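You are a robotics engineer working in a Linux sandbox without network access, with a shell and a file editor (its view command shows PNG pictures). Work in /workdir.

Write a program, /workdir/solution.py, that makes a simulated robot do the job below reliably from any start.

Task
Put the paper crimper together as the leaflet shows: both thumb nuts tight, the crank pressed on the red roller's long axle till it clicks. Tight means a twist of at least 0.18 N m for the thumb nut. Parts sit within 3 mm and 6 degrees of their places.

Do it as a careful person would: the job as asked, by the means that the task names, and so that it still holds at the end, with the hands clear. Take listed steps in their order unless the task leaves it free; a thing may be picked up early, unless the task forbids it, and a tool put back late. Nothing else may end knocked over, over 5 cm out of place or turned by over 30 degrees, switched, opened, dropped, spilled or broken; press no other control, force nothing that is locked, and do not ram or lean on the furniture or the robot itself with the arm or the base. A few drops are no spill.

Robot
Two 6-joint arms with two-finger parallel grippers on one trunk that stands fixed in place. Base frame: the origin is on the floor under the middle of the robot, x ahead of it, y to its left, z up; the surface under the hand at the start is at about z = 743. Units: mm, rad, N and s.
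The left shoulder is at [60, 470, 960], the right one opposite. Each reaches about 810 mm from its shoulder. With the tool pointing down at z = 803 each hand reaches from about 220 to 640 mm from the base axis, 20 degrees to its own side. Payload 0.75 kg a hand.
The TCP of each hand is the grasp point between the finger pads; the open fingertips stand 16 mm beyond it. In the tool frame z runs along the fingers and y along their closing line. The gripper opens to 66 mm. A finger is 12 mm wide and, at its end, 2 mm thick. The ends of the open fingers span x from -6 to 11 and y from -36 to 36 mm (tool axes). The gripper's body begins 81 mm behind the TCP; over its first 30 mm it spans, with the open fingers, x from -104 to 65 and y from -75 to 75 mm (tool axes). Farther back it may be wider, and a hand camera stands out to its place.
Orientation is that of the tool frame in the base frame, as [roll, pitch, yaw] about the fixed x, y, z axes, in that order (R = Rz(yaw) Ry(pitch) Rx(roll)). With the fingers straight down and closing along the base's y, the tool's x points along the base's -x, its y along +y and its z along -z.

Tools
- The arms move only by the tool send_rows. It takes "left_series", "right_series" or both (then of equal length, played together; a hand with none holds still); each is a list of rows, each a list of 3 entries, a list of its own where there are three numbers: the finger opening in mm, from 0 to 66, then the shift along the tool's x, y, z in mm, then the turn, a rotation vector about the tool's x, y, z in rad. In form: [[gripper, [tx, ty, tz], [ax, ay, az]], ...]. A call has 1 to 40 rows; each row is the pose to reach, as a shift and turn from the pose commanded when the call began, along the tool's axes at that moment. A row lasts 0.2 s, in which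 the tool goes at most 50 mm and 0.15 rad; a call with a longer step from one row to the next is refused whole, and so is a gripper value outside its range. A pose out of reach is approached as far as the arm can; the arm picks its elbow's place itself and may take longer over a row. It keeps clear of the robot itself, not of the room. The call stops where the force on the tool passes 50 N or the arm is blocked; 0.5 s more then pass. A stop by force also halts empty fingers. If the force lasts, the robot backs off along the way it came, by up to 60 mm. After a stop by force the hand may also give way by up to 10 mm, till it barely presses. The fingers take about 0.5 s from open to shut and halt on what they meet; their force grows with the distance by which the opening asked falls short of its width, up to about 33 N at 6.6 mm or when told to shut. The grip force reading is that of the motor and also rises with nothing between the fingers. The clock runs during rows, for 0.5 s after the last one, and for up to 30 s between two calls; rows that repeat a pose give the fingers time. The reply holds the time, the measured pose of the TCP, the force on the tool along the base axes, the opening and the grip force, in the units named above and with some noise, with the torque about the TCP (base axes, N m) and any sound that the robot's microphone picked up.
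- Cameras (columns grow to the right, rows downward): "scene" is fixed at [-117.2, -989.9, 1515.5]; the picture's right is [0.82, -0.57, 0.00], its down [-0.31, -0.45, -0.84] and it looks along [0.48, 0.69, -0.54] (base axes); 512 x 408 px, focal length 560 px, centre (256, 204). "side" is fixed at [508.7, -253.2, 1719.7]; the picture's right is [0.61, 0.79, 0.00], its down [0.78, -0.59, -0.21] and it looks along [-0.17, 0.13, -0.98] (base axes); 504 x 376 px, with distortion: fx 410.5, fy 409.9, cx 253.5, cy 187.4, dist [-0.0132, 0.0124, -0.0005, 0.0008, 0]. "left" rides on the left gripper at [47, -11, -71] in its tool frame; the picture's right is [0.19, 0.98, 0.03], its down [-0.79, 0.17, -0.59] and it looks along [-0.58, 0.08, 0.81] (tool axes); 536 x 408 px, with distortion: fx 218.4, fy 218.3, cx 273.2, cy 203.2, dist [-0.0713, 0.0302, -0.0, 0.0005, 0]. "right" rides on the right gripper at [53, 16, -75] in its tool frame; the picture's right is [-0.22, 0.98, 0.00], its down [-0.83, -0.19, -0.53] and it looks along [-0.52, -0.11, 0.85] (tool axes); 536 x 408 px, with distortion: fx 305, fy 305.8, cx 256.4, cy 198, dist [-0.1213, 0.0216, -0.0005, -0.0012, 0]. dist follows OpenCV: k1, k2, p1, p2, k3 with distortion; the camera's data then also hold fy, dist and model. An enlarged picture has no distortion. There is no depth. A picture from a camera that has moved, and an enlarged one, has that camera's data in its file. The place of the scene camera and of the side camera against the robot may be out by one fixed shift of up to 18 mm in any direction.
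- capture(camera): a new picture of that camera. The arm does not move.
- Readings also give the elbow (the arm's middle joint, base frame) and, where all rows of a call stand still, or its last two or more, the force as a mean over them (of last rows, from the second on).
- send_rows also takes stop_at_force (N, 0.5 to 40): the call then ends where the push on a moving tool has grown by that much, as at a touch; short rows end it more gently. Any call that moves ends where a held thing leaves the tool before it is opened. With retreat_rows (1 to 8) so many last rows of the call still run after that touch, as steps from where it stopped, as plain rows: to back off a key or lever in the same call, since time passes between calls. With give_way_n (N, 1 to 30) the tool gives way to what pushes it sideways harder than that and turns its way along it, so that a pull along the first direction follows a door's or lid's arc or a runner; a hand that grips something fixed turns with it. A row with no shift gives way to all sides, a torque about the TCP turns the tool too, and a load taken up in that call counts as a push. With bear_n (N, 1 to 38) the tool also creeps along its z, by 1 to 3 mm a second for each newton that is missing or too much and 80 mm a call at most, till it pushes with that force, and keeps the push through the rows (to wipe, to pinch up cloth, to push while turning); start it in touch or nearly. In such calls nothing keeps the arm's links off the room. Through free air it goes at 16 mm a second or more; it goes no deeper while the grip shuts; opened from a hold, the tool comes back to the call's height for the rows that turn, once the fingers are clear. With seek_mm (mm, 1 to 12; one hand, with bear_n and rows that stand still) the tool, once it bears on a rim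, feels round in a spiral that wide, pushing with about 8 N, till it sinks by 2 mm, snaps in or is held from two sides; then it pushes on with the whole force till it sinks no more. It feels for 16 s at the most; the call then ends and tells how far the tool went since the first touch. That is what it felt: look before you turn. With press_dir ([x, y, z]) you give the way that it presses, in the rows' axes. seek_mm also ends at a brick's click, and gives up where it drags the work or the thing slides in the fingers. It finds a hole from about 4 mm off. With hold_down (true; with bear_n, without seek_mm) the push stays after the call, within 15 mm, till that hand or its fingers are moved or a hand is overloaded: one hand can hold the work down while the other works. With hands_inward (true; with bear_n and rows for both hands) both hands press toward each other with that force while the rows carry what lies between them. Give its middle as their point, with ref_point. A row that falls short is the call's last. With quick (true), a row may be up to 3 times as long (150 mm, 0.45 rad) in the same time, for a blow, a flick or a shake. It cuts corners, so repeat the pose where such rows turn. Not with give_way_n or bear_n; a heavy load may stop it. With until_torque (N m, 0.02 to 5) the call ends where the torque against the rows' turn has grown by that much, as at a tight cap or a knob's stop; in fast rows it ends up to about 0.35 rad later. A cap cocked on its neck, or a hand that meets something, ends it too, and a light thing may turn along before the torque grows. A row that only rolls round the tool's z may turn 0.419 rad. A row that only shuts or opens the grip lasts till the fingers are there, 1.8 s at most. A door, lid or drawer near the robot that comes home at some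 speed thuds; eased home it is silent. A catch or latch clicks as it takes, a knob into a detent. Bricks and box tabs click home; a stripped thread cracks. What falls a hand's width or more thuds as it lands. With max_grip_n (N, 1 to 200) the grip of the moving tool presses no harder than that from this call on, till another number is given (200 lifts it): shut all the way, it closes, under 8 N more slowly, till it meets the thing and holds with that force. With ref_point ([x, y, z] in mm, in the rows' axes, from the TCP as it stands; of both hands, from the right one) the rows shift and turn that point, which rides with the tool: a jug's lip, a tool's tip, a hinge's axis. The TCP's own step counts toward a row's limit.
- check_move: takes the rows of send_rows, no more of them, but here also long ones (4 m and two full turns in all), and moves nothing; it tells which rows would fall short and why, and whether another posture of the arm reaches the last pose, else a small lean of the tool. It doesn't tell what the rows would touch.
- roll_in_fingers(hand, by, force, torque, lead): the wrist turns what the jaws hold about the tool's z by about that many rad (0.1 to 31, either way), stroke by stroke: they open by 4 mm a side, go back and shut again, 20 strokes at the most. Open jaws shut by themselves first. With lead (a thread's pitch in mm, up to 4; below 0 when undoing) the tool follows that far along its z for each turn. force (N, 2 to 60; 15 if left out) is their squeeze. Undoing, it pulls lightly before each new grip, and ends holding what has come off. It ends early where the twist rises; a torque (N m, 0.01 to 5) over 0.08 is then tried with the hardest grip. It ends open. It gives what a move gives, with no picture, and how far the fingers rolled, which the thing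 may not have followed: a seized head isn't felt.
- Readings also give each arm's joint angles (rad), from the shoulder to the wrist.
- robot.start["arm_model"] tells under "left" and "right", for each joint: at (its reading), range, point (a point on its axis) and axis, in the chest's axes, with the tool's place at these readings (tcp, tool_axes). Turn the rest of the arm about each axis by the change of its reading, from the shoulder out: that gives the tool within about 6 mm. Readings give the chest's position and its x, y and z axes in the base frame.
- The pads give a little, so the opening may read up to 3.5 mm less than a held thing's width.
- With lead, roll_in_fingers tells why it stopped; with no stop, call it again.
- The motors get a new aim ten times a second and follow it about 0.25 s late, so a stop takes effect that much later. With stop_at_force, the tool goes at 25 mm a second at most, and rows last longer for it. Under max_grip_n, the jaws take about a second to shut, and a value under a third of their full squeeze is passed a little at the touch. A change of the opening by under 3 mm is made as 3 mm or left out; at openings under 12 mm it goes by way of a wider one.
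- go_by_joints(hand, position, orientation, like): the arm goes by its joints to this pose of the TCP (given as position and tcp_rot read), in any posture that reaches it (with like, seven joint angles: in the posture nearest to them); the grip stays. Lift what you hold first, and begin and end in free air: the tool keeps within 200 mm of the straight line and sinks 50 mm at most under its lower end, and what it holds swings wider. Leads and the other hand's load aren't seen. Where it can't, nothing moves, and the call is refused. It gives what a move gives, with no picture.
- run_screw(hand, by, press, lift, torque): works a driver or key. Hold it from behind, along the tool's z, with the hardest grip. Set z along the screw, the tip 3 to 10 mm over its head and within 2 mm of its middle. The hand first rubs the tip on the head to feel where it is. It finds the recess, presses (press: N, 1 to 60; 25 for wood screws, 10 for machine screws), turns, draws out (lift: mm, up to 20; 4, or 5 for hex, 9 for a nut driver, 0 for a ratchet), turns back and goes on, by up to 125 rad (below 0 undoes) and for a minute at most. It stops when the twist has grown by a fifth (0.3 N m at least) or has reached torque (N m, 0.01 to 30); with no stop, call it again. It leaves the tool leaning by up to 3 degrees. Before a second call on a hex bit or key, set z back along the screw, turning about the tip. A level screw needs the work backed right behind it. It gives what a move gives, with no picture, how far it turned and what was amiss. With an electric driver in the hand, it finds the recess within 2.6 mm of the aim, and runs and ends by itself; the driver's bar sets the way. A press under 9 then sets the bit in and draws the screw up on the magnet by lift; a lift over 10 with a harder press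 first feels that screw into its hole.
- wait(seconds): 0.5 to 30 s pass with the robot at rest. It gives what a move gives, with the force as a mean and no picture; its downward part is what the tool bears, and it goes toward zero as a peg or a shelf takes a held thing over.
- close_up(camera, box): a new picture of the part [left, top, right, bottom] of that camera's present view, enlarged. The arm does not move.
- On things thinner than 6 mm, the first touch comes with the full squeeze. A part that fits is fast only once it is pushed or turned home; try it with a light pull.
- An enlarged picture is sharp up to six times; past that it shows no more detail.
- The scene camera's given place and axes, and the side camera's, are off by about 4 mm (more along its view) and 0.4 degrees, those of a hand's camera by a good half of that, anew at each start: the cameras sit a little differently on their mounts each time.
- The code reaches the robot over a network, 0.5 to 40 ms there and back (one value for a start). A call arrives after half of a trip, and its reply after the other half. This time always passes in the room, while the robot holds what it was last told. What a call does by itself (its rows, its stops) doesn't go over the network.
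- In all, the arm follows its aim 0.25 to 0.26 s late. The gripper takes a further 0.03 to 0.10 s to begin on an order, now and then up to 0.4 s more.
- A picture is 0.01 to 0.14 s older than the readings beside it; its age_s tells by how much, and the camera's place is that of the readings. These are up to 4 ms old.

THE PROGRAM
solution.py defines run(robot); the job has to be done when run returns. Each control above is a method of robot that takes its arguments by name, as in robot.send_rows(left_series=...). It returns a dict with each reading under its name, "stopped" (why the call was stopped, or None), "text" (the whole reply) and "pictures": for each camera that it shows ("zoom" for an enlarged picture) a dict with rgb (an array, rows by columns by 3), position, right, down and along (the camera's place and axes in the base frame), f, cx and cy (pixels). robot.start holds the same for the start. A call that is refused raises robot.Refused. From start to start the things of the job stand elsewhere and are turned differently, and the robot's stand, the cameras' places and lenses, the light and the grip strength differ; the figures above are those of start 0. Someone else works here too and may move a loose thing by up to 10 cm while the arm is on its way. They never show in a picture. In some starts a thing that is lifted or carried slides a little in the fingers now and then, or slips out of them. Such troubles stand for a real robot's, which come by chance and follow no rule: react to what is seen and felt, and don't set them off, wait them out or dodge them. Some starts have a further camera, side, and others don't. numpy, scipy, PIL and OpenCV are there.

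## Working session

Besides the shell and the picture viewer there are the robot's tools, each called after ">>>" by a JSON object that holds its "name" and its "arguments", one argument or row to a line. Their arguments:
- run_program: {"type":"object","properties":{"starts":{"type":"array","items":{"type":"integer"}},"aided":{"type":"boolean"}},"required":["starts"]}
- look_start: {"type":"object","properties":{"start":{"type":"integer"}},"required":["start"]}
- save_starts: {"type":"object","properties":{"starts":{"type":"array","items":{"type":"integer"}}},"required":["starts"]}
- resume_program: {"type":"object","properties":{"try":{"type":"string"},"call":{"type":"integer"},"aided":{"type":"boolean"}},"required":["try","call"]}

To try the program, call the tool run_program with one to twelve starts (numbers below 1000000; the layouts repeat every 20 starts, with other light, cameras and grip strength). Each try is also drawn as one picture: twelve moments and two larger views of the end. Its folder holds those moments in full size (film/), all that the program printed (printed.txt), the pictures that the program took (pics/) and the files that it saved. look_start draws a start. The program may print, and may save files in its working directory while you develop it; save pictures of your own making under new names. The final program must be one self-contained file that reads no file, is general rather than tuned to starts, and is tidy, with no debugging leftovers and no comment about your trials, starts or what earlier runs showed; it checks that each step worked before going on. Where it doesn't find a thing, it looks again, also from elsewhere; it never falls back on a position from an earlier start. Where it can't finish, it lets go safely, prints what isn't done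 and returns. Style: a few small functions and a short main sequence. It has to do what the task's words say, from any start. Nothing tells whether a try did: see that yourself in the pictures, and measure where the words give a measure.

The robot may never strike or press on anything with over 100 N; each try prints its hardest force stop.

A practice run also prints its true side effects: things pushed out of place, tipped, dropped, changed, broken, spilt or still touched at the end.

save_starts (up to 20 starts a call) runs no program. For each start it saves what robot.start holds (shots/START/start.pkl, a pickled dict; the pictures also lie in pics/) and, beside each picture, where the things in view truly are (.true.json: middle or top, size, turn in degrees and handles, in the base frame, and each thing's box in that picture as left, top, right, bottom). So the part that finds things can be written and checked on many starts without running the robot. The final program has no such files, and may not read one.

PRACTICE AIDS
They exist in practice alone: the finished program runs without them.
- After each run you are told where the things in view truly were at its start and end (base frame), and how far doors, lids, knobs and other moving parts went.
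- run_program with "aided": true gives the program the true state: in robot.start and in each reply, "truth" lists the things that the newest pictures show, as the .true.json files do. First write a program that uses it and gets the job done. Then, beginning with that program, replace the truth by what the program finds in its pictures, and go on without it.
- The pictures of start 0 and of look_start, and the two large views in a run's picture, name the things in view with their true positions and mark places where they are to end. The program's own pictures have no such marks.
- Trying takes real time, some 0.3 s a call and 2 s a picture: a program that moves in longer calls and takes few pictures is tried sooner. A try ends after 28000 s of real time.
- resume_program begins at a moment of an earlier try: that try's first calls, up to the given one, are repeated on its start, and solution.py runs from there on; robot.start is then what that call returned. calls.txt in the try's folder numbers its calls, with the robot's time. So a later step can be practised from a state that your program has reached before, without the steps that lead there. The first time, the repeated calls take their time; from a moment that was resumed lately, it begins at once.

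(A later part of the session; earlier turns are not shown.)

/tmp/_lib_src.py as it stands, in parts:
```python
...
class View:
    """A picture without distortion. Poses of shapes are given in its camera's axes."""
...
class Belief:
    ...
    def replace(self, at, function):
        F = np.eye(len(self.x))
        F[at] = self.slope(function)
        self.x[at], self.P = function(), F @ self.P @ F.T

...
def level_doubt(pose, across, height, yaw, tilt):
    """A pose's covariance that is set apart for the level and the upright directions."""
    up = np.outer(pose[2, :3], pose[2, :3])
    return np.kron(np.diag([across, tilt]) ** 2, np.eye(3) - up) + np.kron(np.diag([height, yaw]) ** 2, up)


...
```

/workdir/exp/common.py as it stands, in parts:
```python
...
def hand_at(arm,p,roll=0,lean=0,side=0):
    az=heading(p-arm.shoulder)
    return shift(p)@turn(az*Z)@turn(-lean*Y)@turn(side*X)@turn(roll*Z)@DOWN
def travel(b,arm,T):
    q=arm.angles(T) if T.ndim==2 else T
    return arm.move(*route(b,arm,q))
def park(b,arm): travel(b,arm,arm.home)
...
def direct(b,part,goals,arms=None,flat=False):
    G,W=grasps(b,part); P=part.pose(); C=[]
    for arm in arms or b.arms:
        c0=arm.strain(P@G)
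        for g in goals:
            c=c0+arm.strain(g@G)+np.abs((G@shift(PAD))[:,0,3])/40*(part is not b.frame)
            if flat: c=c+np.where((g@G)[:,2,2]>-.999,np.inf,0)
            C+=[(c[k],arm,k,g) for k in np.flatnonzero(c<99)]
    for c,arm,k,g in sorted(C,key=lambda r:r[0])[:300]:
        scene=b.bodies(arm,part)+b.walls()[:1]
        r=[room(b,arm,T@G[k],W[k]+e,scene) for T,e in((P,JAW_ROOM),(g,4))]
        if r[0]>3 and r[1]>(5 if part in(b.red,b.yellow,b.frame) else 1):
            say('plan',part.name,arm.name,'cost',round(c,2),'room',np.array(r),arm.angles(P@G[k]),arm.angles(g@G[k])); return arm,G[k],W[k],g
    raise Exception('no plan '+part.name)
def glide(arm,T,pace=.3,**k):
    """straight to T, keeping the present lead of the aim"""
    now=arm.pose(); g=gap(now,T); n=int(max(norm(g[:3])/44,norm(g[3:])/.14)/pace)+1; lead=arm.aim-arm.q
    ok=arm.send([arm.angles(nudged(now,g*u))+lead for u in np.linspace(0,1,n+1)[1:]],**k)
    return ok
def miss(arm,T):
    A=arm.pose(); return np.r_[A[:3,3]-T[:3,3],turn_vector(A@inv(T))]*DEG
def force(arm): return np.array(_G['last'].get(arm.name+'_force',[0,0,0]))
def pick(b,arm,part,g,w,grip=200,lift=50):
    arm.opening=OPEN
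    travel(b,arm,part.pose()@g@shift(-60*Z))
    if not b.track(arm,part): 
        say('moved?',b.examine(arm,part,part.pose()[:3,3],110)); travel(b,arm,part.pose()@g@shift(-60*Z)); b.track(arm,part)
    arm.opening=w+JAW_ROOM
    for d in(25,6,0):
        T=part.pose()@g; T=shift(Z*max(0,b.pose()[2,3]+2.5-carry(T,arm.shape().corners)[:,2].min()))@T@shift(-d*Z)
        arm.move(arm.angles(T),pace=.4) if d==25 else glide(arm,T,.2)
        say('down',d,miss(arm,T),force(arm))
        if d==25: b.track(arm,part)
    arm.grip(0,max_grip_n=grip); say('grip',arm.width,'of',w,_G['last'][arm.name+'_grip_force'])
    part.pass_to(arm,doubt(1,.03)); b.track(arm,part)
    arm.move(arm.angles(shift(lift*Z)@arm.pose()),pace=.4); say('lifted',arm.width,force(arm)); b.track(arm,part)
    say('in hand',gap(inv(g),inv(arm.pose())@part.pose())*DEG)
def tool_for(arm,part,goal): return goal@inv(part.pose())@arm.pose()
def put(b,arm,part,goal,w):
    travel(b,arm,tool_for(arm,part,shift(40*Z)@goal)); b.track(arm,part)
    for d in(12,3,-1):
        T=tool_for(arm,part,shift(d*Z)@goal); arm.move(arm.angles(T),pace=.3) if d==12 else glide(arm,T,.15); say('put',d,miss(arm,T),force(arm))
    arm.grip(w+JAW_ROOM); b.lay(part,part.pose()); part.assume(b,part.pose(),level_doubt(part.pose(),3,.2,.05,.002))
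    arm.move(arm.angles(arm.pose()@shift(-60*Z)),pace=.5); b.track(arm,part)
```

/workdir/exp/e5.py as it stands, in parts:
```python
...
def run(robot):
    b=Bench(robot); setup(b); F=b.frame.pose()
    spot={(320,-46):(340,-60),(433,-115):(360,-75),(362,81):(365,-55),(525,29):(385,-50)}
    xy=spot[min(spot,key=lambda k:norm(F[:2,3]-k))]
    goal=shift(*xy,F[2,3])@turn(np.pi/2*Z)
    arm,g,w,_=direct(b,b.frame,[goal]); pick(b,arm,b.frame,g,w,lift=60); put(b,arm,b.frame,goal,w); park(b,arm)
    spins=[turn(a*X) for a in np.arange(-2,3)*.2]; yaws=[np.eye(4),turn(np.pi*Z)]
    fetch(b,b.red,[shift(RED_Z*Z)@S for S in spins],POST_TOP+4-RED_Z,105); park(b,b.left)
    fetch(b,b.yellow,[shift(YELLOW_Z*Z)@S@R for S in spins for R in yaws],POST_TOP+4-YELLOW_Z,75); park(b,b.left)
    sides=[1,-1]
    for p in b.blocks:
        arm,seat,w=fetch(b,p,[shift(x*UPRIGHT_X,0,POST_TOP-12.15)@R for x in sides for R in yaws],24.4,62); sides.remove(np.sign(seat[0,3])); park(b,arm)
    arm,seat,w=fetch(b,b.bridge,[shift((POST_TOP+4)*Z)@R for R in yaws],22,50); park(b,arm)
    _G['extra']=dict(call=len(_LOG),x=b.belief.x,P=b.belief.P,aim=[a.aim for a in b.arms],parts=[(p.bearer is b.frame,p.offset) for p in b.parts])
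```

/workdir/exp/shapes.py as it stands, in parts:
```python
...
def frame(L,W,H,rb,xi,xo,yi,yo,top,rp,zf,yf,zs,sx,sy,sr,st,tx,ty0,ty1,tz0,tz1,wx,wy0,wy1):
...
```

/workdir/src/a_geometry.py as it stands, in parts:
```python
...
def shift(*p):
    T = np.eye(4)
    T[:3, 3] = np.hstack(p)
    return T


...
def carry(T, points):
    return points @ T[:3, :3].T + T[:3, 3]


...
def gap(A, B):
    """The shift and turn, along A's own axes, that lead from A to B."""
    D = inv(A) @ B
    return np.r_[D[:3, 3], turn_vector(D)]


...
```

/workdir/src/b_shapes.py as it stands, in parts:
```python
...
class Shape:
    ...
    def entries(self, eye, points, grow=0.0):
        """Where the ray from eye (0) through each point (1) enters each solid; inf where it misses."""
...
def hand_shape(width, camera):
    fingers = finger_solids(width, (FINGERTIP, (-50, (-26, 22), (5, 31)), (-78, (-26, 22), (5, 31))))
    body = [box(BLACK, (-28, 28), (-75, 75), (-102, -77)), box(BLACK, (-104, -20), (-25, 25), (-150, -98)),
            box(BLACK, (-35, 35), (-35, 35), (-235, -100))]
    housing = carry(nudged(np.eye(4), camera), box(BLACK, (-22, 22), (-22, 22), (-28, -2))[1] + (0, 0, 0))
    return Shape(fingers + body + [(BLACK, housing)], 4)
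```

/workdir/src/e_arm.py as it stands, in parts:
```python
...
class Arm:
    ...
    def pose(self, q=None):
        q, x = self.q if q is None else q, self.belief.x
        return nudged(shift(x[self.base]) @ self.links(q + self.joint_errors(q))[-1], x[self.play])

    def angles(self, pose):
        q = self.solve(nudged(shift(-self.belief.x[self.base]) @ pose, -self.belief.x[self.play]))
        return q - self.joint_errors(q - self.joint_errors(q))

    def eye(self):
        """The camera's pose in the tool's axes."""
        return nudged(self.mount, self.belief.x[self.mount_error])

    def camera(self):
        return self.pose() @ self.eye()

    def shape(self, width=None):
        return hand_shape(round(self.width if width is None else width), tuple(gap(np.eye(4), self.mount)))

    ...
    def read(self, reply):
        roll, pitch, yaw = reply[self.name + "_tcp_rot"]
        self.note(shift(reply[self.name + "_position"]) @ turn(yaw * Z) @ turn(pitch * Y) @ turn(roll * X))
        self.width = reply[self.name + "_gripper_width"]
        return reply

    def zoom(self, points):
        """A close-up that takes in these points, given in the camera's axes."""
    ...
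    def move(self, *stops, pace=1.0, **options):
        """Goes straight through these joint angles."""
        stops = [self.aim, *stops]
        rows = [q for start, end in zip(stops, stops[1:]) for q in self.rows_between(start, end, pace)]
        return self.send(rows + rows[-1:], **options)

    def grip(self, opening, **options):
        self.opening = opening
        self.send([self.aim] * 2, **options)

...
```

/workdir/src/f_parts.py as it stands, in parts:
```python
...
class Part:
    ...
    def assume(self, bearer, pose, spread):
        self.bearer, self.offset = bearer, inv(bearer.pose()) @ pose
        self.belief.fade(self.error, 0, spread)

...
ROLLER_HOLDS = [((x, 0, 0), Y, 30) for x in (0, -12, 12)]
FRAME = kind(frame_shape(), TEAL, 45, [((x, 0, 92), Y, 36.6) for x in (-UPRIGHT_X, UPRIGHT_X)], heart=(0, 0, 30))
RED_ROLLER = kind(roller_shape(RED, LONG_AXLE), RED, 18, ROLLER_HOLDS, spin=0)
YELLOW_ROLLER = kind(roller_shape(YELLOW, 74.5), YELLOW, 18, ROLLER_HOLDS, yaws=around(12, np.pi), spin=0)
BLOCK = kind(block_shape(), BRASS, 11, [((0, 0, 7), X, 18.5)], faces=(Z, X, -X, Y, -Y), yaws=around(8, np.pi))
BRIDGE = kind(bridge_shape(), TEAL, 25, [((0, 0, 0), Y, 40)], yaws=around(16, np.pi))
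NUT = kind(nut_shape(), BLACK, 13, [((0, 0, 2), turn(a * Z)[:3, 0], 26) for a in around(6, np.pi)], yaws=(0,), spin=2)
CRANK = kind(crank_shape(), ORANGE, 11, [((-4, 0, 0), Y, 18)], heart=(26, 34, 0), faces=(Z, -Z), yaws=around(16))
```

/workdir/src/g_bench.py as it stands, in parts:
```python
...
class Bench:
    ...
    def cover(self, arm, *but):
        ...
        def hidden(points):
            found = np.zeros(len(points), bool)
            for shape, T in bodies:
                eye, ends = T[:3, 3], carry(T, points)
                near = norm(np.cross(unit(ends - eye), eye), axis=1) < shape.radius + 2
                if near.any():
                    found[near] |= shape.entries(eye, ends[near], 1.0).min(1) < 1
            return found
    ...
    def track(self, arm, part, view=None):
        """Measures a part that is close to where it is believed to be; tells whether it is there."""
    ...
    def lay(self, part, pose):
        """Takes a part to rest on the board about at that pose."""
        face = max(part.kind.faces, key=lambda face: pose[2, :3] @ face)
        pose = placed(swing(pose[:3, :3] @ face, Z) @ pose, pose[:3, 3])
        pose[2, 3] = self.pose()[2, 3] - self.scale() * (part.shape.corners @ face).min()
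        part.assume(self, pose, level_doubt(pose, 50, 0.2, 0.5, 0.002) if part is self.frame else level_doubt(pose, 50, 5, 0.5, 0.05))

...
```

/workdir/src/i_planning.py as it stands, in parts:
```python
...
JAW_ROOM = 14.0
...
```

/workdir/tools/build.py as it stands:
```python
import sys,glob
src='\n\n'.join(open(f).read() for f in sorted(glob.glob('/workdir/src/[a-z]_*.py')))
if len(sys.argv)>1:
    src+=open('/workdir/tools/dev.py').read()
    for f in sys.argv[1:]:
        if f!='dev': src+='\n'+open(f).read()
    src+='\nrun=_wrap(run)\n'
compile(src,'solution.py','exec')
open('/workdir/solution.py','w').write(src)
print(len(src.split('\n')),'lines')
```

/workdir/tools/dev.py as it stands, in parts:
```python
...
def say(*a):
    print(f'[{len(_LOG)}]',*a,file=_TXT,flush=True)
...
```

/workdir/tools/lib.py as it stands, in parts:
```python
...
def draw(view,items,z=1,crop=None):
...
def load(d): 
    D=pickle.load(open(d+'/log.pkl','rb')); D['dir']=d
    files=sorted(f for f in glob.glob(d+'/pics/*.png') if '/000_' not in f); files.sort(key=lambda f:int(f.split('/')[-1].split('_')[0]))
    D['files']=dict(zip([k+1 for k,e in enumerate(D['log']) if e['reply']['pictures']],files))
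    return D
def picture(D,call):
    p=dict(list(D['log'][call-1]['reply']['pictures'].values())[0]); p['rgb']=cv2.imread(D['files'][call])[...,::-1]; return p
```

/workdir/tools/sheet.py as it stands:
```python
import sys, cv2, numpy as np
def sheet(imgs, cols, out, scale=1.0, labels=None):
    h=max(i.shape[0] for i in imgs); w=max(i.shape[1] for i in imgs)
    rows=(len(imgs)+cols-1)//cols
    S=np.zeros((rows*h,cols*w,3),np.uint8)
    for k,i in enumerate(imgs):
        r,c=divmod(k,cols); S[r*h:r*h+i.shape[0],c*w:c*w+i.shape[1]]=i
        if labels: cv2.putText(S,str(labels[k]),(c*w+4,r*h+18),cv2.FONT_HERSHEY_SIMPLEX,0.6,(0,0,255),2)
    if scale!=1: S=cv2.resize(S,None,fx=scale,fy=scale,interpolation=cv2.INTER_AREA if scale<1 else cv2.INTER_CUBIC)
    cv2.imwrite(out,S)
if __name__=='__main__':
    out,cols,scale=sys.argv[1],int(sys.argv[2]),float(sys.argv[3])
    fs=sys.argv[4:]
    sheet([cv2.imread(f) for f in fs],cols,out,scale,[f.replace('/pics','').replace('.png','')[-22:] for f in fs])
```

>>> {"name": "run_program", "arguments": {
  "starts": [43,46,47,52],
  "aided": true
}}

```text
start 43: the program ran to its end; ended at 71 s after 57 calls; force stops 0; side effects: crimper lower on the floor; picture: runs/008_start43/film.png
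truly, at the start (base frame, mm): crimper frame middle [362.0, 81.0, 804.0], turned 104.0 degrees; red fluted roller middle [303.0, 250.0, 755.0], turned 21.0 degrees; yellow fluted roller middle [383.0, 280.0, 755.0], turned 14.0 degrees; bearing block middle [516.0, -163.0, 752.0], turned 123.0 degrees; bearing block middle [454.0, -239.0, 752.0], turned -59.0 degrees; top bridge middle [593.0, -142.0, 752.0], turned 91.0 degrees; thumb nut middle [369.0, -182.0, 747.0], turned 125.0 degrees; thumb nut middle [490.0, -243.0, 747.0], turned 105.0 degrees; hand crank middle [487.0, 311.0, 749.0], turned -148.0 degrees; purple project board middle [440.0, 62.0, 740.0], turned -75.0 degrees; crimper leaflet middle [763.0, 90.0, 865.0], turned -77.0 degrees
truly, at the end (base frame, mm): crimper frame middle [350.0, 137.0, 804.0], turned 105.0 degrees; red fluted roller middle [29.0, 468.0, 6.0], turned -100.0 degrees; yellow fluted roller middle [383.0, 281.0, 755.0], turned -160.0 degrees; bearing block middle [516.0, -163.0, 752.0], turned 123.0 degrees; bearing block middle [454.0, -239.0, 752.0], turned -59.0 degrees; top bridge middle [593.0, -142.0, 752.0], turned 91.0 degrees; thumb nut middle [369.0, -182.0, 747.0], turned 125.0 degrees; thumb nut middle [490.0, -243.0, 747.0], turned 105.0 degrees; hand crank middle [487.0, 311.0, 749.0], turned -148.0 degrees
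EXC ,POST_TOP+4-RED_Z,105); park(b,b.left)
    ~~~~~^^^^^^^^^^^^^^^^^^^^^^^^^^^^^^^^^^^^^^^^^^^^^^^^^^^^^^^^^^^^^^^^
  File "solution.py", line 989, in fetch
    arm,g,w,goal=direct(b,part,[F@T for T in seats],**k); seat=inv(F)@goal
                 ~~~~~~^^^^^^^^^^^^^^^^^^^^^^^^^^^^^^^^^
  File "solution.py", line 931, in direct
    raise Exception('no plan '+part.name)
Exception: no plan red roller

start 46: the program ran to its end; ended at 71 s after 51 calls; force stops 0; side effects: none; picture: runs/008_start46/film.png
truly, at the start (base frame, mm): crimper frame middle [433.0, -115.0, 823.0], turned 126.0 degrees; red fluted roller middle [355.0, 117.0, 773.0], turned -3.0 degrees; yellow fluted roller middle [442.0, 113.0, 773.0], turned -9.0 degrees; bearing block middle [271.0, -367.0, 770.0], turned 85.0 degrees; bearing block middle [381.0, -338.0, 770.0], turned 148.0 degrees; top bridge middle [484.0, -325.0, 770.0], turned 96.0 degrees; thumb nut middle [240.0, -267.0, 765.0], turned -179.0 degrees; thumb nut middle [232.0, -343.0, 765.0], turned 53.0 degrees; hand crank middle [518.0, 84.0, 767.0], turned 90.0 degrees; purple project board middle [406.0, -114.0, 758.0], turned -99.0 degrees
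truly, at the end (base frame, mm): crimper frame middle [354.0, -76.0, 823.0], turned 89.0 degrees; red fluted roller middle [355.0, 117.0, 773.0], turned -8.0 degrees; yellow fluted roller middle [442.0, 113.0, 773.0], turned -9.0 degrees; bearing block middle [271.0, -367.0, 770.0], turned 85.0 degrees; bearing block middle [381.0, -338.0, 770.0], turned 148.0 degrees; top bridge middle [484.0, -325.0, 770.0], turned 96.0 degrees; thumb nut middle [240.0, -267.0, 765.0], turned -179.0 degrees; thumb nut middle [232.0, -343.0, 765.0], turned 53.0 degrees; hand crank middle [518.0, 84.0, 767.0], turned 90.0 degrees
EXC ,POST_TOP+4-RED_Z,105); park(b,b.left)
    ~~~~~^^^^^^^^^^^^^^^^^^^^^^^^^^^^^^^^^^^^^^^^^^^^^^^^^^^^^^^^^^^^^^^^
  File "solution.py", line 989, in fetch
    arm,g,w,goal=direct(b,part,[F@T for T in seats],**k); seat=inv(F)@goal
                 ~~~~~~^^^^^^^^^^^^^^^^^^^^^^^^^^^^^^^^^
  File "solution.py", line 931, in direct
    raise Exception('no plan '+part.name)
Exception: no plan red roller

start 47: the program ran to its end; ended at 67 s after 49 calls; force stops 0; side effects: none; picture: runs/008_start47/film.png
truly, at the start (base frame, mm): crimper frame middle [525.0, 29.0, 820.0], turned 91.0 degrees; red fluted roller middle [338.0, 153.0, 770.0], turned 20.0 degrees; yellow fluted roller middle [418.0, 184.0, 770.0], turned 14.0 degrees; bearing block middle [449.0, -179.0, 768.0], turned -170.0 degrees; bearing block middle [522.0, -150.0, 768.0], turned -101.0 degrees; top bridge middle [595.0, -228.0, 767.0], turned 109.0 degrees; thumb nut middle [590.0, -108.0, 763.0], turned -47.0 degrees; thumb nut middle [366.0, -192.0, 763.0], turned -155.0 degrees; hand crank middle [523.0, 211.0, 765.0], turned -128.0 degrees;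 purple project board middle [475.0, -35.0, 756.0], turned -75.0 degrees
truly, at the end (base frame, mm): crimper frame middle [381.0, -45.0, 820.0], turned 92.0 degrees; red fluted roller middle [338.0, 153.0, 770.0], turned 16.0 degrees; yellow fluted roller middle [418.0, 184.0, 770.0], turned 15.0 degrees; bearing block middle [449.0, -179.0, 768.0], turned -170.0 degrees; bearing block middle [522.0, -150.0, 768.0], turned -101.0 degrees; top bridge middle [595.0, -228.0, 768.0], turned 109.0 degrees; thumb nut middle [590.0, -108.0, 763.0], turned -47.0 degrees; thumb nut middle [366.0, -192.0, 763.0], turned -155.0 degrees; hand crank middle [523.0, 211.0, 765.0], turned -128.0 degrees
EXC ,POST_TOP+4-RED_Z,105); park(b,b.left)
    ~~~~~^^^^^^^^^^^^^^^^^^^^^^^^^^^^^^^^^^^^^^^^^^^^^^^^^^^^^^^^^^^^^^^^
  File "solution.py", line 989, in fetch
    arm,g,w,goal=direct(b,part,[F@T for T in seats],**k); seat=inv(F)@goal
                 ~~~~~~^^^^^^^^^^^^^^^^^^^^^^^^^^^^^^^^^
  File "solution.py", line 931, in direct
    raise Exception('no plan '+part.name)
Exception: no plan red roller

start 52: the program ran to its end; ended at 10 s after 5 calls; force stops 0; side effects: none; picture: runs/008_start52/film.png
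truly, at the start (base frame, mm): crimper frame middle [320.0, -46.0, 806.0], turned 80.0 degrees; red fluted roller middle [323.0, 237.0, 755.0], turned 78.0 degrees; yellow fluted roller middle [411.0, 250.0, 755.0], turned 2.0 degrees; bearing block middle [459.0, 141.0, 753.0], turned 121.0 degrees; bearing block middle [445.0, -128.0, 753.0], turned 20.0 degrees; top bridge middle [533.0, -217.0, 752.0], turned 76.0 degrees; thumb nut middle [544.0, 64.0, 747.0], turned -54.0 degrees; thumb nut middle [516.0, -76.0, 747.0], turned -55.0 degrees; hand crank middle [518.0, 255.0, 749.0], turned -73.0 degrees; purple project board middle [420.0, 15.0, 740.0], turned -88.0 degrees
truly, at the end (base frame, mm): crimper frame middle [320.0, -46.0, 806.0], turned 80.0 degrees; red fluted roller middle [323.0, 237.0, 755.0], turned 78.0 degrees; yellow fluted roller middle [411.0, 250.0, 755.0], turned 2.0 degrees; bearing block middle [459.0, 141.0, 753.0], turned 121.0 degrees; bearing block middle [445.0, -128.0, 753.0], turned 20.0 degrees; top bridge middle [533.0, -217.0, 752.0], turned 76.0 degrees; thumb nut middle [544.0, 64.0, 747.0], turned -54.0 degrees; thumb nut middle [516.0, -76.0, 747.0], turned -55.0 degrees; hand crank middle [518.0, 255.0, 749.0], turned -73.0 degrees; purple project board middle [420.0, 15.0, 740.0], turned -88.0 degrees
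EXC lution.py", line 905, in setup
    if not gaze(b,arm,t if k==0 else carry(b.frame.pose(),50*Z),roll,want,dist): say('no gaze'); continue
                                           ~~~~~~~~~~~~^^
  File "solution.py", line 600, in pose
    return self.bearer.pose() @ nudged(self.offset, self.belief.x[self.error])
           ^^^^^^^^^^^^^^^^
AttributeError: 'NoneType' object has no attribute 'pose'
```

```bash
cd /workdir && cat runs/008_start52/log.txt | tr -s ' ' | cut -c1-200 | head -150
```

```text
[0] true s 0.9785714285714285 top [741.0, 872.0]
[3] saw other met 0.89 shown 0.52 chi 3 off [-2.44 2.27 2.42 -0.14 0.13 -0.09] s 0.9600
[3] calibrate True
[5] examine False
[5] Traceback (most recent call last):
 File "solution.py", line 867, in run
 try: main(_Logged(robot))
 ~~~~^^^^^^^^^^^^^^^^
 File "solution.py", line 994, in run
 b=Bench(robot); setup(b); F=b.frame.pose()
 ~~~~~^^^
 File "solution.py", line 905, in setup
 if not gaze(b,arm,t if k==0 else carry(b.frame.pose(),50*Z),roll,want,dist): say('no gaze'); continue
 ~~~~~~~~~~~~^^
 File "solution.py", line 600, in pose
 return self.bearer.pose() @ nudged(self.offset, self.belief.x[self.error])
 ^^^^^^^^^^^^^^^^
AttributeError: 'NoneType' object has no attribute 'pose'

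[5] cpu 0.491308479
```

```bash
cd /workdir && cat runs/008_start43/log.txt | tr -s ' ' | cut -c1-200 | grep -v "^ " | tail -42; cat runs/008_start46/log.txt | tr -s ' ' | cut -c1-200 | grep -v "^ " | tail -22
cat > tools/show.py <<'E'
import sys; sys.path+=['/workdir/tools']
from lib import *
SH={'frame':FRAME,'red':RED_ROLLER,'yellow':YELLOW_ROLLER,'block':BLOCK,'bridge':BRIDGE,'nut':NUT,'crank':CRANK}
def shape_of(n): return next((v.shape for k,v in SH.items() if k in n),None)
if __name__=='__main__':
    ims=[];lab=[];cols=3;sc=1;raw=False
    for a in sys.argv[1:]:
        if a=='raw': raw=True; continue
        if a[0]=='c': cols=int(a[1:]); sc=min(1,3/cols); continue
        r,s,cs=a.split(':'); D=load(f'/workdir/runs/{int(r):03d}_start{s}')
        for c in map(int,cs.split(',')):
            F=[f for f in D['fits'] if f['call']==c and shape_of(f['name'])]; it=[]
            if F and not raw:
                f=max(F,key=lambda f:f['met']+f['used']); it=[(shape_of(f['name']),f['pose']),(shape_of(f['name']),f['expected'])][:1 if f['used'] else 2]
            ims.append(draw(View(picture(D,c)),it)); lab.append(f"{s}:{c} "+(f"{f['met']:.2f}" if it else ''))
    sheet(ims,min(cols,len(ims)),'/workdir/view/a.png',sc,lab)
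E
OMP_NUM_THREADS=1 python3 tools/show.py 8:52:5
```

```text
[0] true s 0.9404761904761905 top [741.0, 867.0]
[3] saw other met 0.89 shown 0.46 chi 2 off [ 0.78 -1.58 -2.49 0.05 0.02 -0.15] s 0.9600
[3] calibrate True
[5] saw frame met 0.80 shown 1.00 chi 4 off [ -0.14 -0.56 -19.39 -3.24 -2.94 0.02] s 0.9426
[5] examine True
[7] saw frame met 0.80 shown 0.99 chi 2 off [ 1.35 -3.32 0.6 -0.27 -0.74 0.87] s 0.9371
[9] saw frame met 0.76 shown 0.99 chi 0 off [-0.3 -0.61 0.18 -0.24 0.08 0.03] s 0.9359
[11] saw red roller met 0.68 shown 1.00 chi 15 off [-0.63 0.19 13.13 7.78 7.56 -0.05] s 0.9354
[12] saw yellow roller met 0.65 shown 1.00 chi 19 off [ 0.01 0.01 11.94 -10.65 -8.47 -0. ] s 0.9350
[13] saw crank met 0.67 shown 1.00 chi 13 off [ 0. -0. -0.2 3.37 10.26 -0. ] s 0.9349
[15] saw other met 0.87 shown 0.51 chi 3 off [ 1.6 -3.23 2.14 0.18 -0.14 0.03] s 0.9349
[15] calibrate True
[17] examine False
[19] MISSED frame by right met 0.00 shown 0.00
[21] MISSED frame by right met 0.00 shown 0.00
[25] again bridge False
[28] again first block False
[31] again second block False
[34] again first nut False
[37] again second nut False
[38] plan frame left cost 0.1 room [20. 20.] [-0.87 0.68 1.47 0.07 1.03 0.5 ] [-0.99 1.06 0.76 0.07 1.35 0.61]
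[40] saw frame met 0.80 shown 1.00 chi 1 off [-0.47 -0.17 0.31 0.05 0.04 0.03] s 0.9344
[41] down 25 [ 1.85 -2.68 5.58 0.06 -0.6 -0.13] [ 0.9 -1.1 2.3]
[42] saw frame met 0.79 shown 0.95 chi 0 off [-0.13 -0.03 -0.18 0. 0.01 0.04] s 0.9350
[43] down 6 [-0.31 0.36 -0.15 -0.08 0.03 -0.12] [ 0.3 -1.6 2.3]
[44] down 0 [-0.32 0.61 0.48 -0.06 0.01 -0.12] [-0.2 -1. 2.6]
[45] grip 34.6 of 34.21884832124588 32.8
[46] saw frame met 0.78 shown 0.82 chi 0 off [-0.11 0.13 0.02 0.05 0.08 -0. ] s 0.9350
[47] lifted 34.6 [ 1.9 -1.3 -13.1]
[48] MISSED frame by left met 0.19 shown 0.81
[48] in hand [-0.71 0.01 -0.32 0.03 0.01 0.12]
[50] MISSED frame by left met 0.08 shown 0.83
[51] put 12 [ -4.29 -17.81 25.01 -2.91 -1.98 -1.34] [ 2.2 -10.5 16.9]
[52] put 3 [ -3.96 -12.7 21.86 -2.55 -1.84 -2.29] [ 2.7 -14.1 30.9]
[53] put -1 [ -3.51 -12.4 23.19 -2.72 -1.85 -2.24] [ 4. -17.4 42. ]
[56] MISSED frame by left met 0.07 shown 0.97
[57] send_rows heard: thud
[57] Traceback (most recent call last):
Exception: no plan red roller

[57] cpu 4.605467828
[30] saw first nut met 0.70 shown 0.83 chi 19 off [ 0. -0. 18.2 -5.96 -6.56 0. ] s 0.9564
[31] saw first nut met 0.72 shown 1.00 chi 1 off [-0. 0. 4.77 -1.68 -0.09 -0. ] s 0.9562
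[32] plan frame right cost 0.09 room [20. 20.] [ 0.87 0.92 0.94 0.02 1.32 -1.36] [ 0.98 1. 0.8 0.02 1.38 -0.6 ]
[34] saw frame met 0.81 shown 0.48 chi 3 off [ 0.28 -0.12 0.42 0.21 0.02 0.25] s 0.9567
[35] down 25 [ 0.57 1.25 5.47 -0.07 -0.25 0.13] [0.6 0.9 1.7]
[36] saw frame met 0.81 shown 0.48 chi 1 off [ 0.05 0.22 -0.34 0.1 0.06 0.04] s 0.9568
[37] down 6 [ 0.27 0.89 0.32 0.01 -0.26 0.08] [0.2 1.4 2.4]
[38] down 0 [-0.04 0.23 -0.08 0.19 -0.04 0.22] [0.9 0.7 2.6]
[39] grip 35.2 of 34.99621569014855 32.9
[40] saw frame met 0.79 shown 0.45 chi 0 off [ 0.23 -0.19 0.03 0.02 -0.14 0.21] s 0.9569
[41] lifted 35.4 [ 4. 3.7 -13.6]
[42] MISSED frame by right met 0.35 shown 0.46
[42] in hand [-0.22 0.42 0.45 0.16 -0.01 -0.02]
[44] MISSED frame by right met 0.20 shown 0.44
[45] put 12 [-0.57 -0.68 1.13 -0.34 -0.05 0.14] [ 0.3 1.9 -0.8]
[46] put 3 [-0.55 0.65 -0.84 -0.1 -0.09 0.12] [3. 5.7 9.8]
[47] put -1 [-0.55 0.64 3.18 0.12 -0.09 0.12] [ 2.3 3.2 11.5]
[50] saw frame met 0.80 shown 0.49 chi 4 off [-0.32 2.01 0.47 0.41 0.19 -0.56] s 0.9572
[51] Traceback (most recent call last):
Exception: no plan red roller

[51] cpu 7.108413649
```

View /workdir/view/a.png

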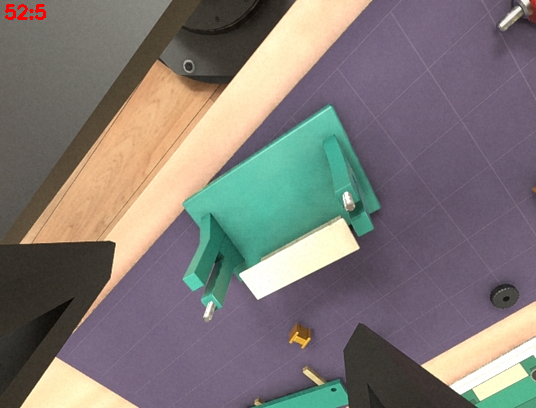

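```bash
cd /workdir && cat runs/008_start47/log.txt | tr -s ' ' | cut -c1-200 | grep -v "^ " | grep -v saw| tail -16; ls runs/008_start43/film runs/008_start47/film | tr '\n' ' '; python3 tools/sheet.py view/a.png 4 0.75 runs/008_start43/film/{07,08,09,10}* runs/008_start47/film/{08,09,10,11}*
```

```text
[30] plan frame left cost 1.33 room [20. 20.] [-0.61 1.13 0.59 -0.22 1.31 1. ] [-0.89 0.9 1.03 -0.19 1.06 0.77]
[33] down 25 [ 1.46 -1.1 4.69 -0.28 -0.1 0.16] [-0.2 0.7 2.5]
[35] down 6 [-0.92 -0.19 0.98 -0.27 0.16 -0.29] [ 0.5 -0.8 2.7]
[36] down 0 [-0.89 1.56 -2.99 0.35 0.34 -0.22] [-4. 3.6 2. ]
[37] grip 34.8 of 34.433949924323706 33.2
[39] lifted 34.8 [ -6.6 4.1 -11.3]
[40] MISSED frame by left met 0.21 shown 0.87
[40] in hand [-0.7 -1.14 4.23 -0.4 0.32 0.59]
[42] MISSED frame by left met 0.30 shown 0.85
[43] put 12 [ 3.01 2.04 -1.47 0.66 0.28 0.45] [ 0.1 1.2 -1.2]
[44] put 3 [ 3.05 1.94 1.73 0.1 -0.12 0.49] [1.8 1. 0.7]
[45] put -1 [ 2.89 1.12 2.11 -0.46 -0.36 0.27] [ 0.8 2.4 -0.3]
[49] Traceback (most recent call last):
Exception: no plan red roller

[49] cpu 7.503346619
runs/008_start43/film: 00_0s.png 01_5s.png 02_12s.png 03_20s.png 04_27s.png 05_35s.png 06_48s.png 07_53s.png 08_59s.png 09_64s.png 10_71s.png 11_71s.png  runs/008_start47/film: 00_0s.png 01_6s.png 02_13s.png 03_18s.png 04_25s.png 05_33s.png 06_41s.png 07_46s.png 08_52s.png 09_58s.png 10_64s.png 11_67s.png 
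```

View /workdir/view/a.png

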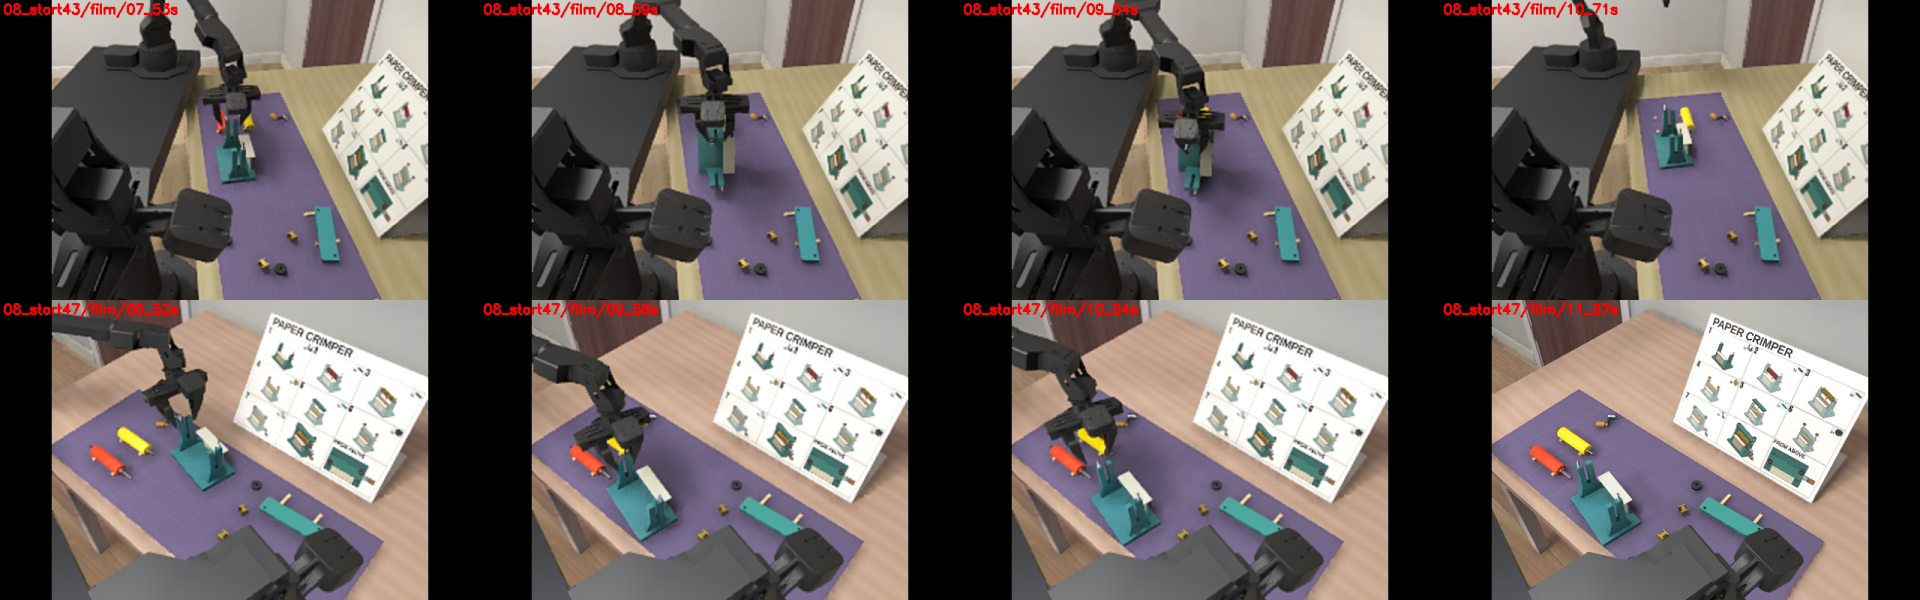

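```bash
cd /workdir && cat > tools/ed.py <<'E'
import glob
def sub(a,b,p=None):
    hits=[f for f in ([p] if p else glob.glob('/workdir/src/*.py')) if a in open(f).read()]
    assert len(hits)==1 and open(hits[0]).read().count(a)==1,(len(hits),a)
    s=open(hits[0]).read(); open(hits[0],'w').write(s.replace(a,b))
def redef(head,new):
    """replace the def/class that begins with head (with its indentation) by new"""
    hits=[f for f in glob.glob('/workdir/src/*.py') if '\n'+head in open(f).read()]; assert len(hits)==1,(head,hits)
    L=open(hits[0]).read().split('\n'); I=[k for k,l in enumerate(L) if l.startswith(head)]; assert len(I)==1,head
    i=I[0]; ind=len(head)-len(head.lstrip()); j=i+1
    while j<len(L) and (not L[j].strip() or len(L[j])-len(L[j].lstrip())>ind): j+=1
    if new:
        while not L[j-1].strip(): j-=1
    open(hits[0],'w').write('\n'.join(L[:i]+(new.strip('\n').split('\n') if new else [])+L[j:]))
E
PYTHONPATH=tools python3 - <<'E'
from ed import *
sub("found[near] |= shape.entries(eye, ends[near], 1.0).min(1) < 1","found[near] |= (abs(shape.entries(eye, ends[near], 1.0) - 0.55) < 0.45).any(1)")
sub("""    arm,g,w,_=direct(b,b.frame,[goal]); pick(b,arm,b.frame,g,w,lift=60); put(b,arm,b.frame,goal,w); park(b,arm)
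""","""    if norm(F[:2,3]-xy)>50:
        arm,g,w,_=direct(b,b.frame,[goal]); pick(b,arm,b.frame,g,w,lift=0)
        for k in range(2):
            T=tool_for(arm,b.frame,goal); glide(arm,T,.2); say('slid',miss(arm,T),force(arm),_G['last'][arm.name+'_moment']); b.track(arm,b.frame)
        arm.grip(w+JAW_ROOM); b.lay(b.frame,b.frame.pose()); b.frame.assume(b,b.frame.pose(),level_doubt(goal,3,.2,.05,.002))
        arm.move(arm.angles(arm.pose()@shift(-90*Z)),pace=.5); b.track(arm,b.frame); park(b,arm)
    else:
        travel(b,b.right,hand_at(b.right,np.array([250,-200,950]),0,.8)); _G['hands']=[]
        for roll in(0,.9,1.8,2.7,-.9,-1.8):
            travel(b,b.left,hand_at(b.left,np.array([380,60,905]),roll,0))
            T=inv(b.right.camera())@b.left.pose(); v=b.right.zoom(carry(T,b.left.shape().corners)); _G['hands'].append((v.call,T,b.left.mount))
        park(b,b.right); park(b,b.left)
    _G['extra']=dict(hands=_G.get('hands'))
""",'exp/e5.py')
sub("_G['extra']=dict(call","_G['extra'].update(call",'exp/e5.py')
sub("    arm.move(arm.angles(shift(lift*Z)","    if not lift: return\n    arm.move(arm.angles(shift(lift*Z)",'exp/common.py')
sub("r[1]>(5 if part in(b.red,b.yellow,b.frame) else 1)","r[1]>(-1 if part in(b.red,b.yellow,b.frame) else 0)",'exp/common.py')
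sub("        if r[0]>3","        if _G.setdefault('np',0)<25: _G['np']+=1; say('try',arm.name,round(c,2),np.array(r),arm.angles(g@G[k]))\n        if r[0]>3",'exp/common.py')
sub("(x, 0, 92), Y","(x, 0, 66), Y")
E
python3 tools/build.py exp/common.py exp/e5.py
```

```text
1023 lines
```

>>> {"name": "run_program", "arguments": {
  "starts": [46,47,52],
  "aided": true
}}

```text
start 46: the program ran to its end; ended at 171 s after 134 calls; force stops 1, the hardest at 54 N; side effects: none; picture: runs/009_start46/film.png
truly, at the start (base frame, mm): crimper frame middle [433.0, -115.0, 823.0], turned 126.0 degrees; red fluted roller middle [355.0, 117.0, 773.0], turned -3.0 degrees; yellow fluted roller middle [442.0, 113.0, 773.0], turned -9.0 degrees; bearing block middle [271.0, -367.0, 770.0], turned 85.0 degrees; bearing block middle [381.0, -338.0, 770.0], turned 148.0 degrees; top bridge middle [484.0, -325.0, 770.0], turned 96.0 degrees; thumb nut middle [240.0, -267.0, 765.0], turned -179.0 degrees; thumb nut middle [232.0, -343.0, 765.0], turned 53.0 degrees; hand crank middle [518.0, 84.0, 767.0], turned 90.0 degrees; purple project board middle [406.0, -114.0, 758.0], turned -99.0 degrees
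truly, at the end (base frame, mm): crimper frame middle [353.0, -80.0, 823.0], turned 86.0 degrees; red fluted roller middle [354.0, -71.0, 810.0], turned -4.0 degrees; yellow fluted roller middle [354.0, -81.0, 839.0], turned -4.0 degrees; bearing block middle [286.0, -91.0, 767.0], turned 78.0 degrees; bearing block middle [381.0, -338.0, 770.0], turned 148.0 degrees; top bridge middle [484.0, -325.0, 770.0], turned 96.0 degrees; thumb nut middle [240.0, -267.0, 765.0], turned -179.0 degrees; thumb nut middle [232.0, -343.0, 765.0], turned 53.0 degrees; hand crank middle [518.0, 84.0, 767.0], turned 90.0 degrees
EXC (b,arm)
               ~~~~~^^^^^^^^^^^^^^^^^^^^^^^^^^^^^^^^^^^^^^^^^^^^^^^^^^^^^^^^^^^^^^^^^^^^^^^^^^^^^^^^^^
  File "solution.py", line 991, in fetch
    arm,g,w,goal=direct(b,part,[F@T for T in seats],**k); seat=inv(F)@goal
                 ~~~~~~^^^^^^^^^^^^^^^^^^^^^^^^^^^^^^^^^
  File "solution.py", line 932, in direct
    raise Exception('no plan '+part.name)
Exception: no plan second block

start 47: the program ran to its end; ended at 184 s after 142 calls; force stops 0; side effects: none; picture: runs/009_start47/film.png
truly, at the start (base frame, mm): crimper frame middle [525.0, 29.0, 820.0], turned 91.0 degrees; red fluted roller middle [338.0, 153.0, 770.0], turned 20.0 degrees; yellow fluted roller middle [418.0, 184.0, 770.0], turned 14.0 degrees; bearing block middle [449.0, -179.0, 768.0], turned -170.0 degrees; bearing block middle [522.0, -150.0, 768.0], turned -101.0 degrees; top bridge middle [595.0, -228.0, 767.0], turned 109.0 degrees; thumb nut middle [590.0, -108.0, 763.0], turned -47.0 degrees; thumb nut middle [366.0, -192.0, 763.0], turned -155.0 degrees; hand crank middle [523.0, 211.0, 765.0], turned -128.0 degrees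; purple project board middle [475.0, -35.0, 756.0], turned -75.0 degrees
truly, at the end (base frame, mm): crimper frame middle [373.0, -49.0, 820.0], turned 97.0 degrees; red fluted roller middle [372.0, -41.0, 807.0], turned 7.0 degrees; yellow fluted roller middle [373.0, -50.0, 835.0], turned 7.0 degrees; bearing block middle [380.0, -111.0, 851.0], turned 97.0 degrees; bearing block middle [522.0, -150.0, 768.0], turned -101.0 degrees; top bridge middle [595.0, -228.0, 768.0], turned 109.0 degrees; thumb nut middle [589.0, -108.0, 763.0], turned -47.0 degrees; thumb nut middle [366.0, -192.0, 763.0], turned -155.0 degrees; hand crank middle [523.0, 211.0, 765.0], turned -128.0 degrees
EXC (b,arm)
               ~~~~~^^^^^^^^^^^^^^^^^^^^^^^^^^^^^^^^^^^^^^^^^^^^^^^^^^^^^^^^^^^^^^^^^^^^^^^^^^^^^^^^^^
  File "solution.py", line 991, in fetch
    arm,g,w,goal=direct(b,part,[F@T for T in seats],**k); seat=inv(F)@goal
                 ~~~~~~^^^^^^^^^^^^^^^^^^^^^^^^^^^^^^^^^
  File "solution.py", line 932, in direct
    raise Exception('no plan '+part.name)
Exception: no plan second block

start 52: the program ran to its end; ended at 139 s after 100 calls; force stops 0; side effects: crimper upper was dropped, not set down; picture: runs/009_start52/film.png
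truly, at the start (base frame, mm): crimper frame middle [320.0, -46.0, 806.0], turned 80.0 degrees; red fluted roller middle [323.0, 237.0, 755.0], turned 78.0 degrees; yellow fluted roller middle [411.0, 250.0, 755.0], turned 2.0 degrees; bearing block middle [459.0, 141.0, 753.0], turned 121.0 degrees; bearing block middle [445.0, -128.0, 753.0], turned 20.0 degrees; top bridge middle [533.0, -217.0, 752.0], turned 76.0 degrees; thumb nut middle [544.0, 64.0, 747.0], turned -54.0 degrees; thumb nut middle [516.0, -76.0, 747.0], turned -55.0 degrees; hand crank middle [518.0, 255.0, 749.0], turned -73.0 degrees; purple project board middle [420.0, 15.0, 740.0], turned -88.0 degrees
truly, at the end (base frame, mm): crimper frame middle [320.0, -46.0, 806.0], turned 79.0 degrees; red fluted roller middle [322.0, -37.0, 793.0], turned -11.0 degrees; yellow fluted roller middle [411.0, 168.0, 756.0], turned 0.0 degrees; bearing block middle [459.0, 141.0, 753.0], turned 121.0 degrees; bearing block middle [445.0, -128.0, 753.0], turned 20.0 degrees; top bridge middle [533.0, -217.0, 752.0], turned 76.0 degrees; thumb nut middle [544.0, 64.0, 747.0], turned -54.0 degrees; thumb nut middle [516.0, -76.0, 747.0], turned -55.0 degrees; hand crank middle [518.0, 255.0, 749.0], turned -73.0 degrees
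EXC k(b,arm)
               ~~~~~^^^^^^^^^^^^^^^^^^^^^^^^^^^^^^^^^^^^^^^^^^^^^^^^^^^^^^^^^^^^^^^^^^^^^^^^^^^^^^^^^^
  File "solution.py", line 991, in fetch
    arm,g,w,goal=direct(b,part,[F@T for T in seats],**k); seat=inv(F)@goal
                 ~~~~~~^^^^^^^^^^^^^^^^^^^^^^^^^^^^^^^^^
  File "solution.py", line 932, in direct
    raise Exception('no plan '+part.name)
Exception: no plan first block
```

```bash
cd /workdir && export OMP_NUM_THREADS=1; cat > tools/lg <<'E'
#!/bin/bash
cat /workdir/runs/$(printf %03d $1)_start$2/log.txt | tr -s ' ' | sed 's/\[ /[/g' | cut -c1-${W:-190}
E
chmod +x tools/lg; tools/lg 9 46 | grep -v "saw" | head -70; python3 - <<'E'
import sys; sys.path+=['tools']
from lib import *
D=load('runs/009_start52')
sheet([draw(View(picture(D,c)),[(hand_shape(66,tuple(gap(np.eye(4),M))),T)]) for c,T,M in D['extra']['hands']],3,'view/a.png')
E
```

```text
[0] true s 0.9571428571428572 top [758.0, 887.0]
[3] calibrate True
[5] examine True
[15] calibrate True
[17] examine True
[28] try right 0.06 [20. 20.] [0.98 1.03 0.83 0.02 1.32 -0.6 ]
[28] plan frame right cost 0.06 room [20. 20.] [0.87 0.96 0.97 0.02 1.26 -1.36] [0.98 1.03 0.83 0.02 1.32 -0.6 ]
[31] down 25 [1.45 2.17 5.73 0.19 -0.36 -0.13] [1. 0.4 2.8]
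[33] down 6 [-0.42 -0.14 -1.3 -0.18 0.06 -0.1 ] [-2.1 -2.3 1.4]
[34] down 0 [0.06 0.35 0.85 0.07 -0.11 0.43] [0.7 1.6 2.1]
[35] grip 35.2 of 35.01973129411033 32.8
[37] slid [13.5 -11.03 -2.18 -0.56 -0.23 0.51] [-2.6 -9.6 3.2] [0.01, -0.3, 0.27]
[39] slid [-4.21 0.22 0.49 -0.04 0.3 -0.2 ] [-2.2 -9.2 3.8] [-0.18, -0.09, 0.24]
[44] try left 1.53 [13.37 -2.52] [-1.09 1.07 0.81 0.05 0.94 0.49]
[44] try left 1.63 [-14.07 -2.52] [-1.09 1.06 0.85 0.04 0.92 -2.64]
[44] try left 1.75 [-17.19 -0.98] [-1.02 1.1 0.76 -0.17 1.07 -2.51]
[44] try left 1.79 [-14.07 -0.69] [-1.03 1.14 0.67 -0.17 1.12 -2.52]
[44] try left 1.8 [5.94 -2.54] [-1.08 1.03 0.89 0.04 0.9 0.5 ]
[44] try left 1.87 [5.94 -0.71] [-1.02 1.11 0.72 -0.17 1.09 0.63]
[44] plan red roller left cost 1.87 room [5.94 -0.71] [-0.99 0.96 1.17 0.27 1.28 -2.52] [-1.02 1.11 0.72 -0.17 1.09 0.63]
[47] down 25 [2.44 -2.44 6.16 -0.45 -0.61 0.06] [0.6 -0.5 3.1]
[49] down 6 [-0.97 -0.19 0.98 -0.22 -0.05 0.12] [-0.5 1. 1.6]
[50] down 0 [-0.78 -1.1 0.25 -0.21 0.01 -0.16] [0.9 -1.3 2.1]
[51] grip 27.7 of 28.726767545730326 32.8
[53] lifted 27.7 [1.2 -0.6 -4.1]
[54] in hand [-1.46 0.17 -0.5 0.13 0.62 0.37]
[58] at [0.63 -1.03 74.81 -0.03 0.14 0.08] [2.6 -3.8 1.5]
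[59] at [-0.37 -1.33 70.19 -0.2 0.43 0.05] [0.1 -0.8 1.7]
[61] at [0.78 -0.83 62.56 0.15 -0.19 -0.06] [-1.1 4.1 1. ]
[62] at [0.77 -0.86 62.57 0.04 -0.18 -0.04] [-1.6 4.1 1.5]
[63] at [0.79 -0.86 62.45 0.04 -0.3 -0.04] [-2.5 6.8 0.9]
[64] at [-0.33 -0.77 60. -0.07 -0.11 0.38] [2.8 -1.9 3.2]
[65] at [0.1 -0.29 58.58 -0.14 -0.23 -0.01] [3.9 -5.7 1.2]
[66] in 54.943188278757276 [0.2 -0.33 55.33 -0.01 -0.01 -0.05] [3.5 -3.9 1.4]
[67] in 29.971594139378638 [0.17 -0.49 36.98 -0.22 0.46 0.13] [0.3 0.3 2.5]
[68] wiggled [-0.91 2.98 25.64 0.17 -0.01 -0.27] [8. -11.3 -0.4]
[69] in 2 [-1.76 2.28 12.83 -0.04 0.29 -0.24] [-0.6 0.3 2.3]
[70] in -2 [-5.77 0.47 11.04 -0.68 1.51 -0.32] [-1.6 1.3 12. ]
[71] MISSED red roller by left met 0.21 shown 0.09
[72] seen [-5.21 0.89 10.07 0.08 1.59 -0.13]
[76] released red roller [7.5 1.53 10.29 0.94 -0.21 -0.02]
[77] try left 0.63 [20. 1.33] [-1.09 1.05 0.75 0.01 1.02 0.57]
[77] plan yellow roller left cost 0.63 room [20. 1.33] [-0.72 0.96 1.09 -0.11 1.06 0.99] [-1.09 1.05 0.75 0.01 1.02 0.57]
[80] down 25 [-0.78 -2.74 5.83 -0.58 -0.29 -0.13] [0.8 -1.7 2.1]
[82] down 6 [1.58 -0.98 1.8 0.02 0.13 -0.07] [0.4 -1. 1.8]
[83] down 0 [0.47 0.88 -0.08 0.02 0.13 0.03] [1.3 -0.3 2.3]
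[84] grip 27.6 of 28.680218236446517 32.6
[86] lifted 27.6 [0. -0.2 -5.1]
[87] in hand [-1.64 0.12 -1.7 0.14 3.57 -0.43]
[90] MISSED frame by left met 0.86 shown 0.19
[91] at [-0.59 0.35 47.32 -0.41 0.12 -0.34] [0.5 -2. 1.7]
[92] at [-0.13 0.11 38.67 -0.02 -0.18 0.03] [0. -2. 1.9]
[93] MISSED frame by left met 0.85 shown 0.20
[94] at [0. -0.18 36.67 -0.02 -0.18 0.03] [0.7 -1.9 1.2]
[95] in 26.165837150271877 [-0.46 0.46 26.76 0.28 0.45 0.39] [0.3 -0.6 3.9]
[96] in 15.582918575135938 [-0.53 0.43 16.14 0.28 0.1 0.09] [-0.6 -1.1 3. ]
[97] in 2 [-0.59 -0.06 2.6 -0.26 0.35 -0.47] [0.8 -4.3 7. ]
[98] in -2 [-0.8 0.03 2.59 -0.26 0.35 -0.47] [-2.6 4.7 7.3]
[100] seen [5.07 0.91 2.96 -1.37 -0.39 -0.13]
[104] released yellow roller [0.7 0.58 5.15 0. -4.31 0.91]
[105] try right 0.01 [20. 1.42] [0.82 0.62 1.43 0.03 1.14 0.86]
[105] plan first block right cost 0.01 room [20. 1.42] [0.41 0.34 2.31 0.06 0.54 0.45] [0.82 0.62 1.43 0.03 1.14 0.86]
[108] down 25 [2.74 1.81 3.63 0.55 -0.5 0.12] [1.3 0.1 3. ]
[110] down 6 [0.13 -0.25 0.22 0.18 -0.01 -0.18] [0.7 0.3 2.8]
[111] down 0 [-0.24 0.91 1.09 -0.08 -0.2 0.2 ] [1.6 0.1 3.6]
[112] grip 16.8 of 17.685770765579132 33.1
[114] lifted 16.8 [0.2 0.1 -4.7]
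[115] in hand [-0.05 -1.15 0.85 -0.47 -0.37 0.53]
[119] at [-0.99 -0.93 40.41 -0.31 -0.3 -0.04] [1.3 0.4 3.1]
[120] at [-0.5 -0.47 30.13 0.16 0.21 -0.12] [0.3 -0.8 2.1]
```

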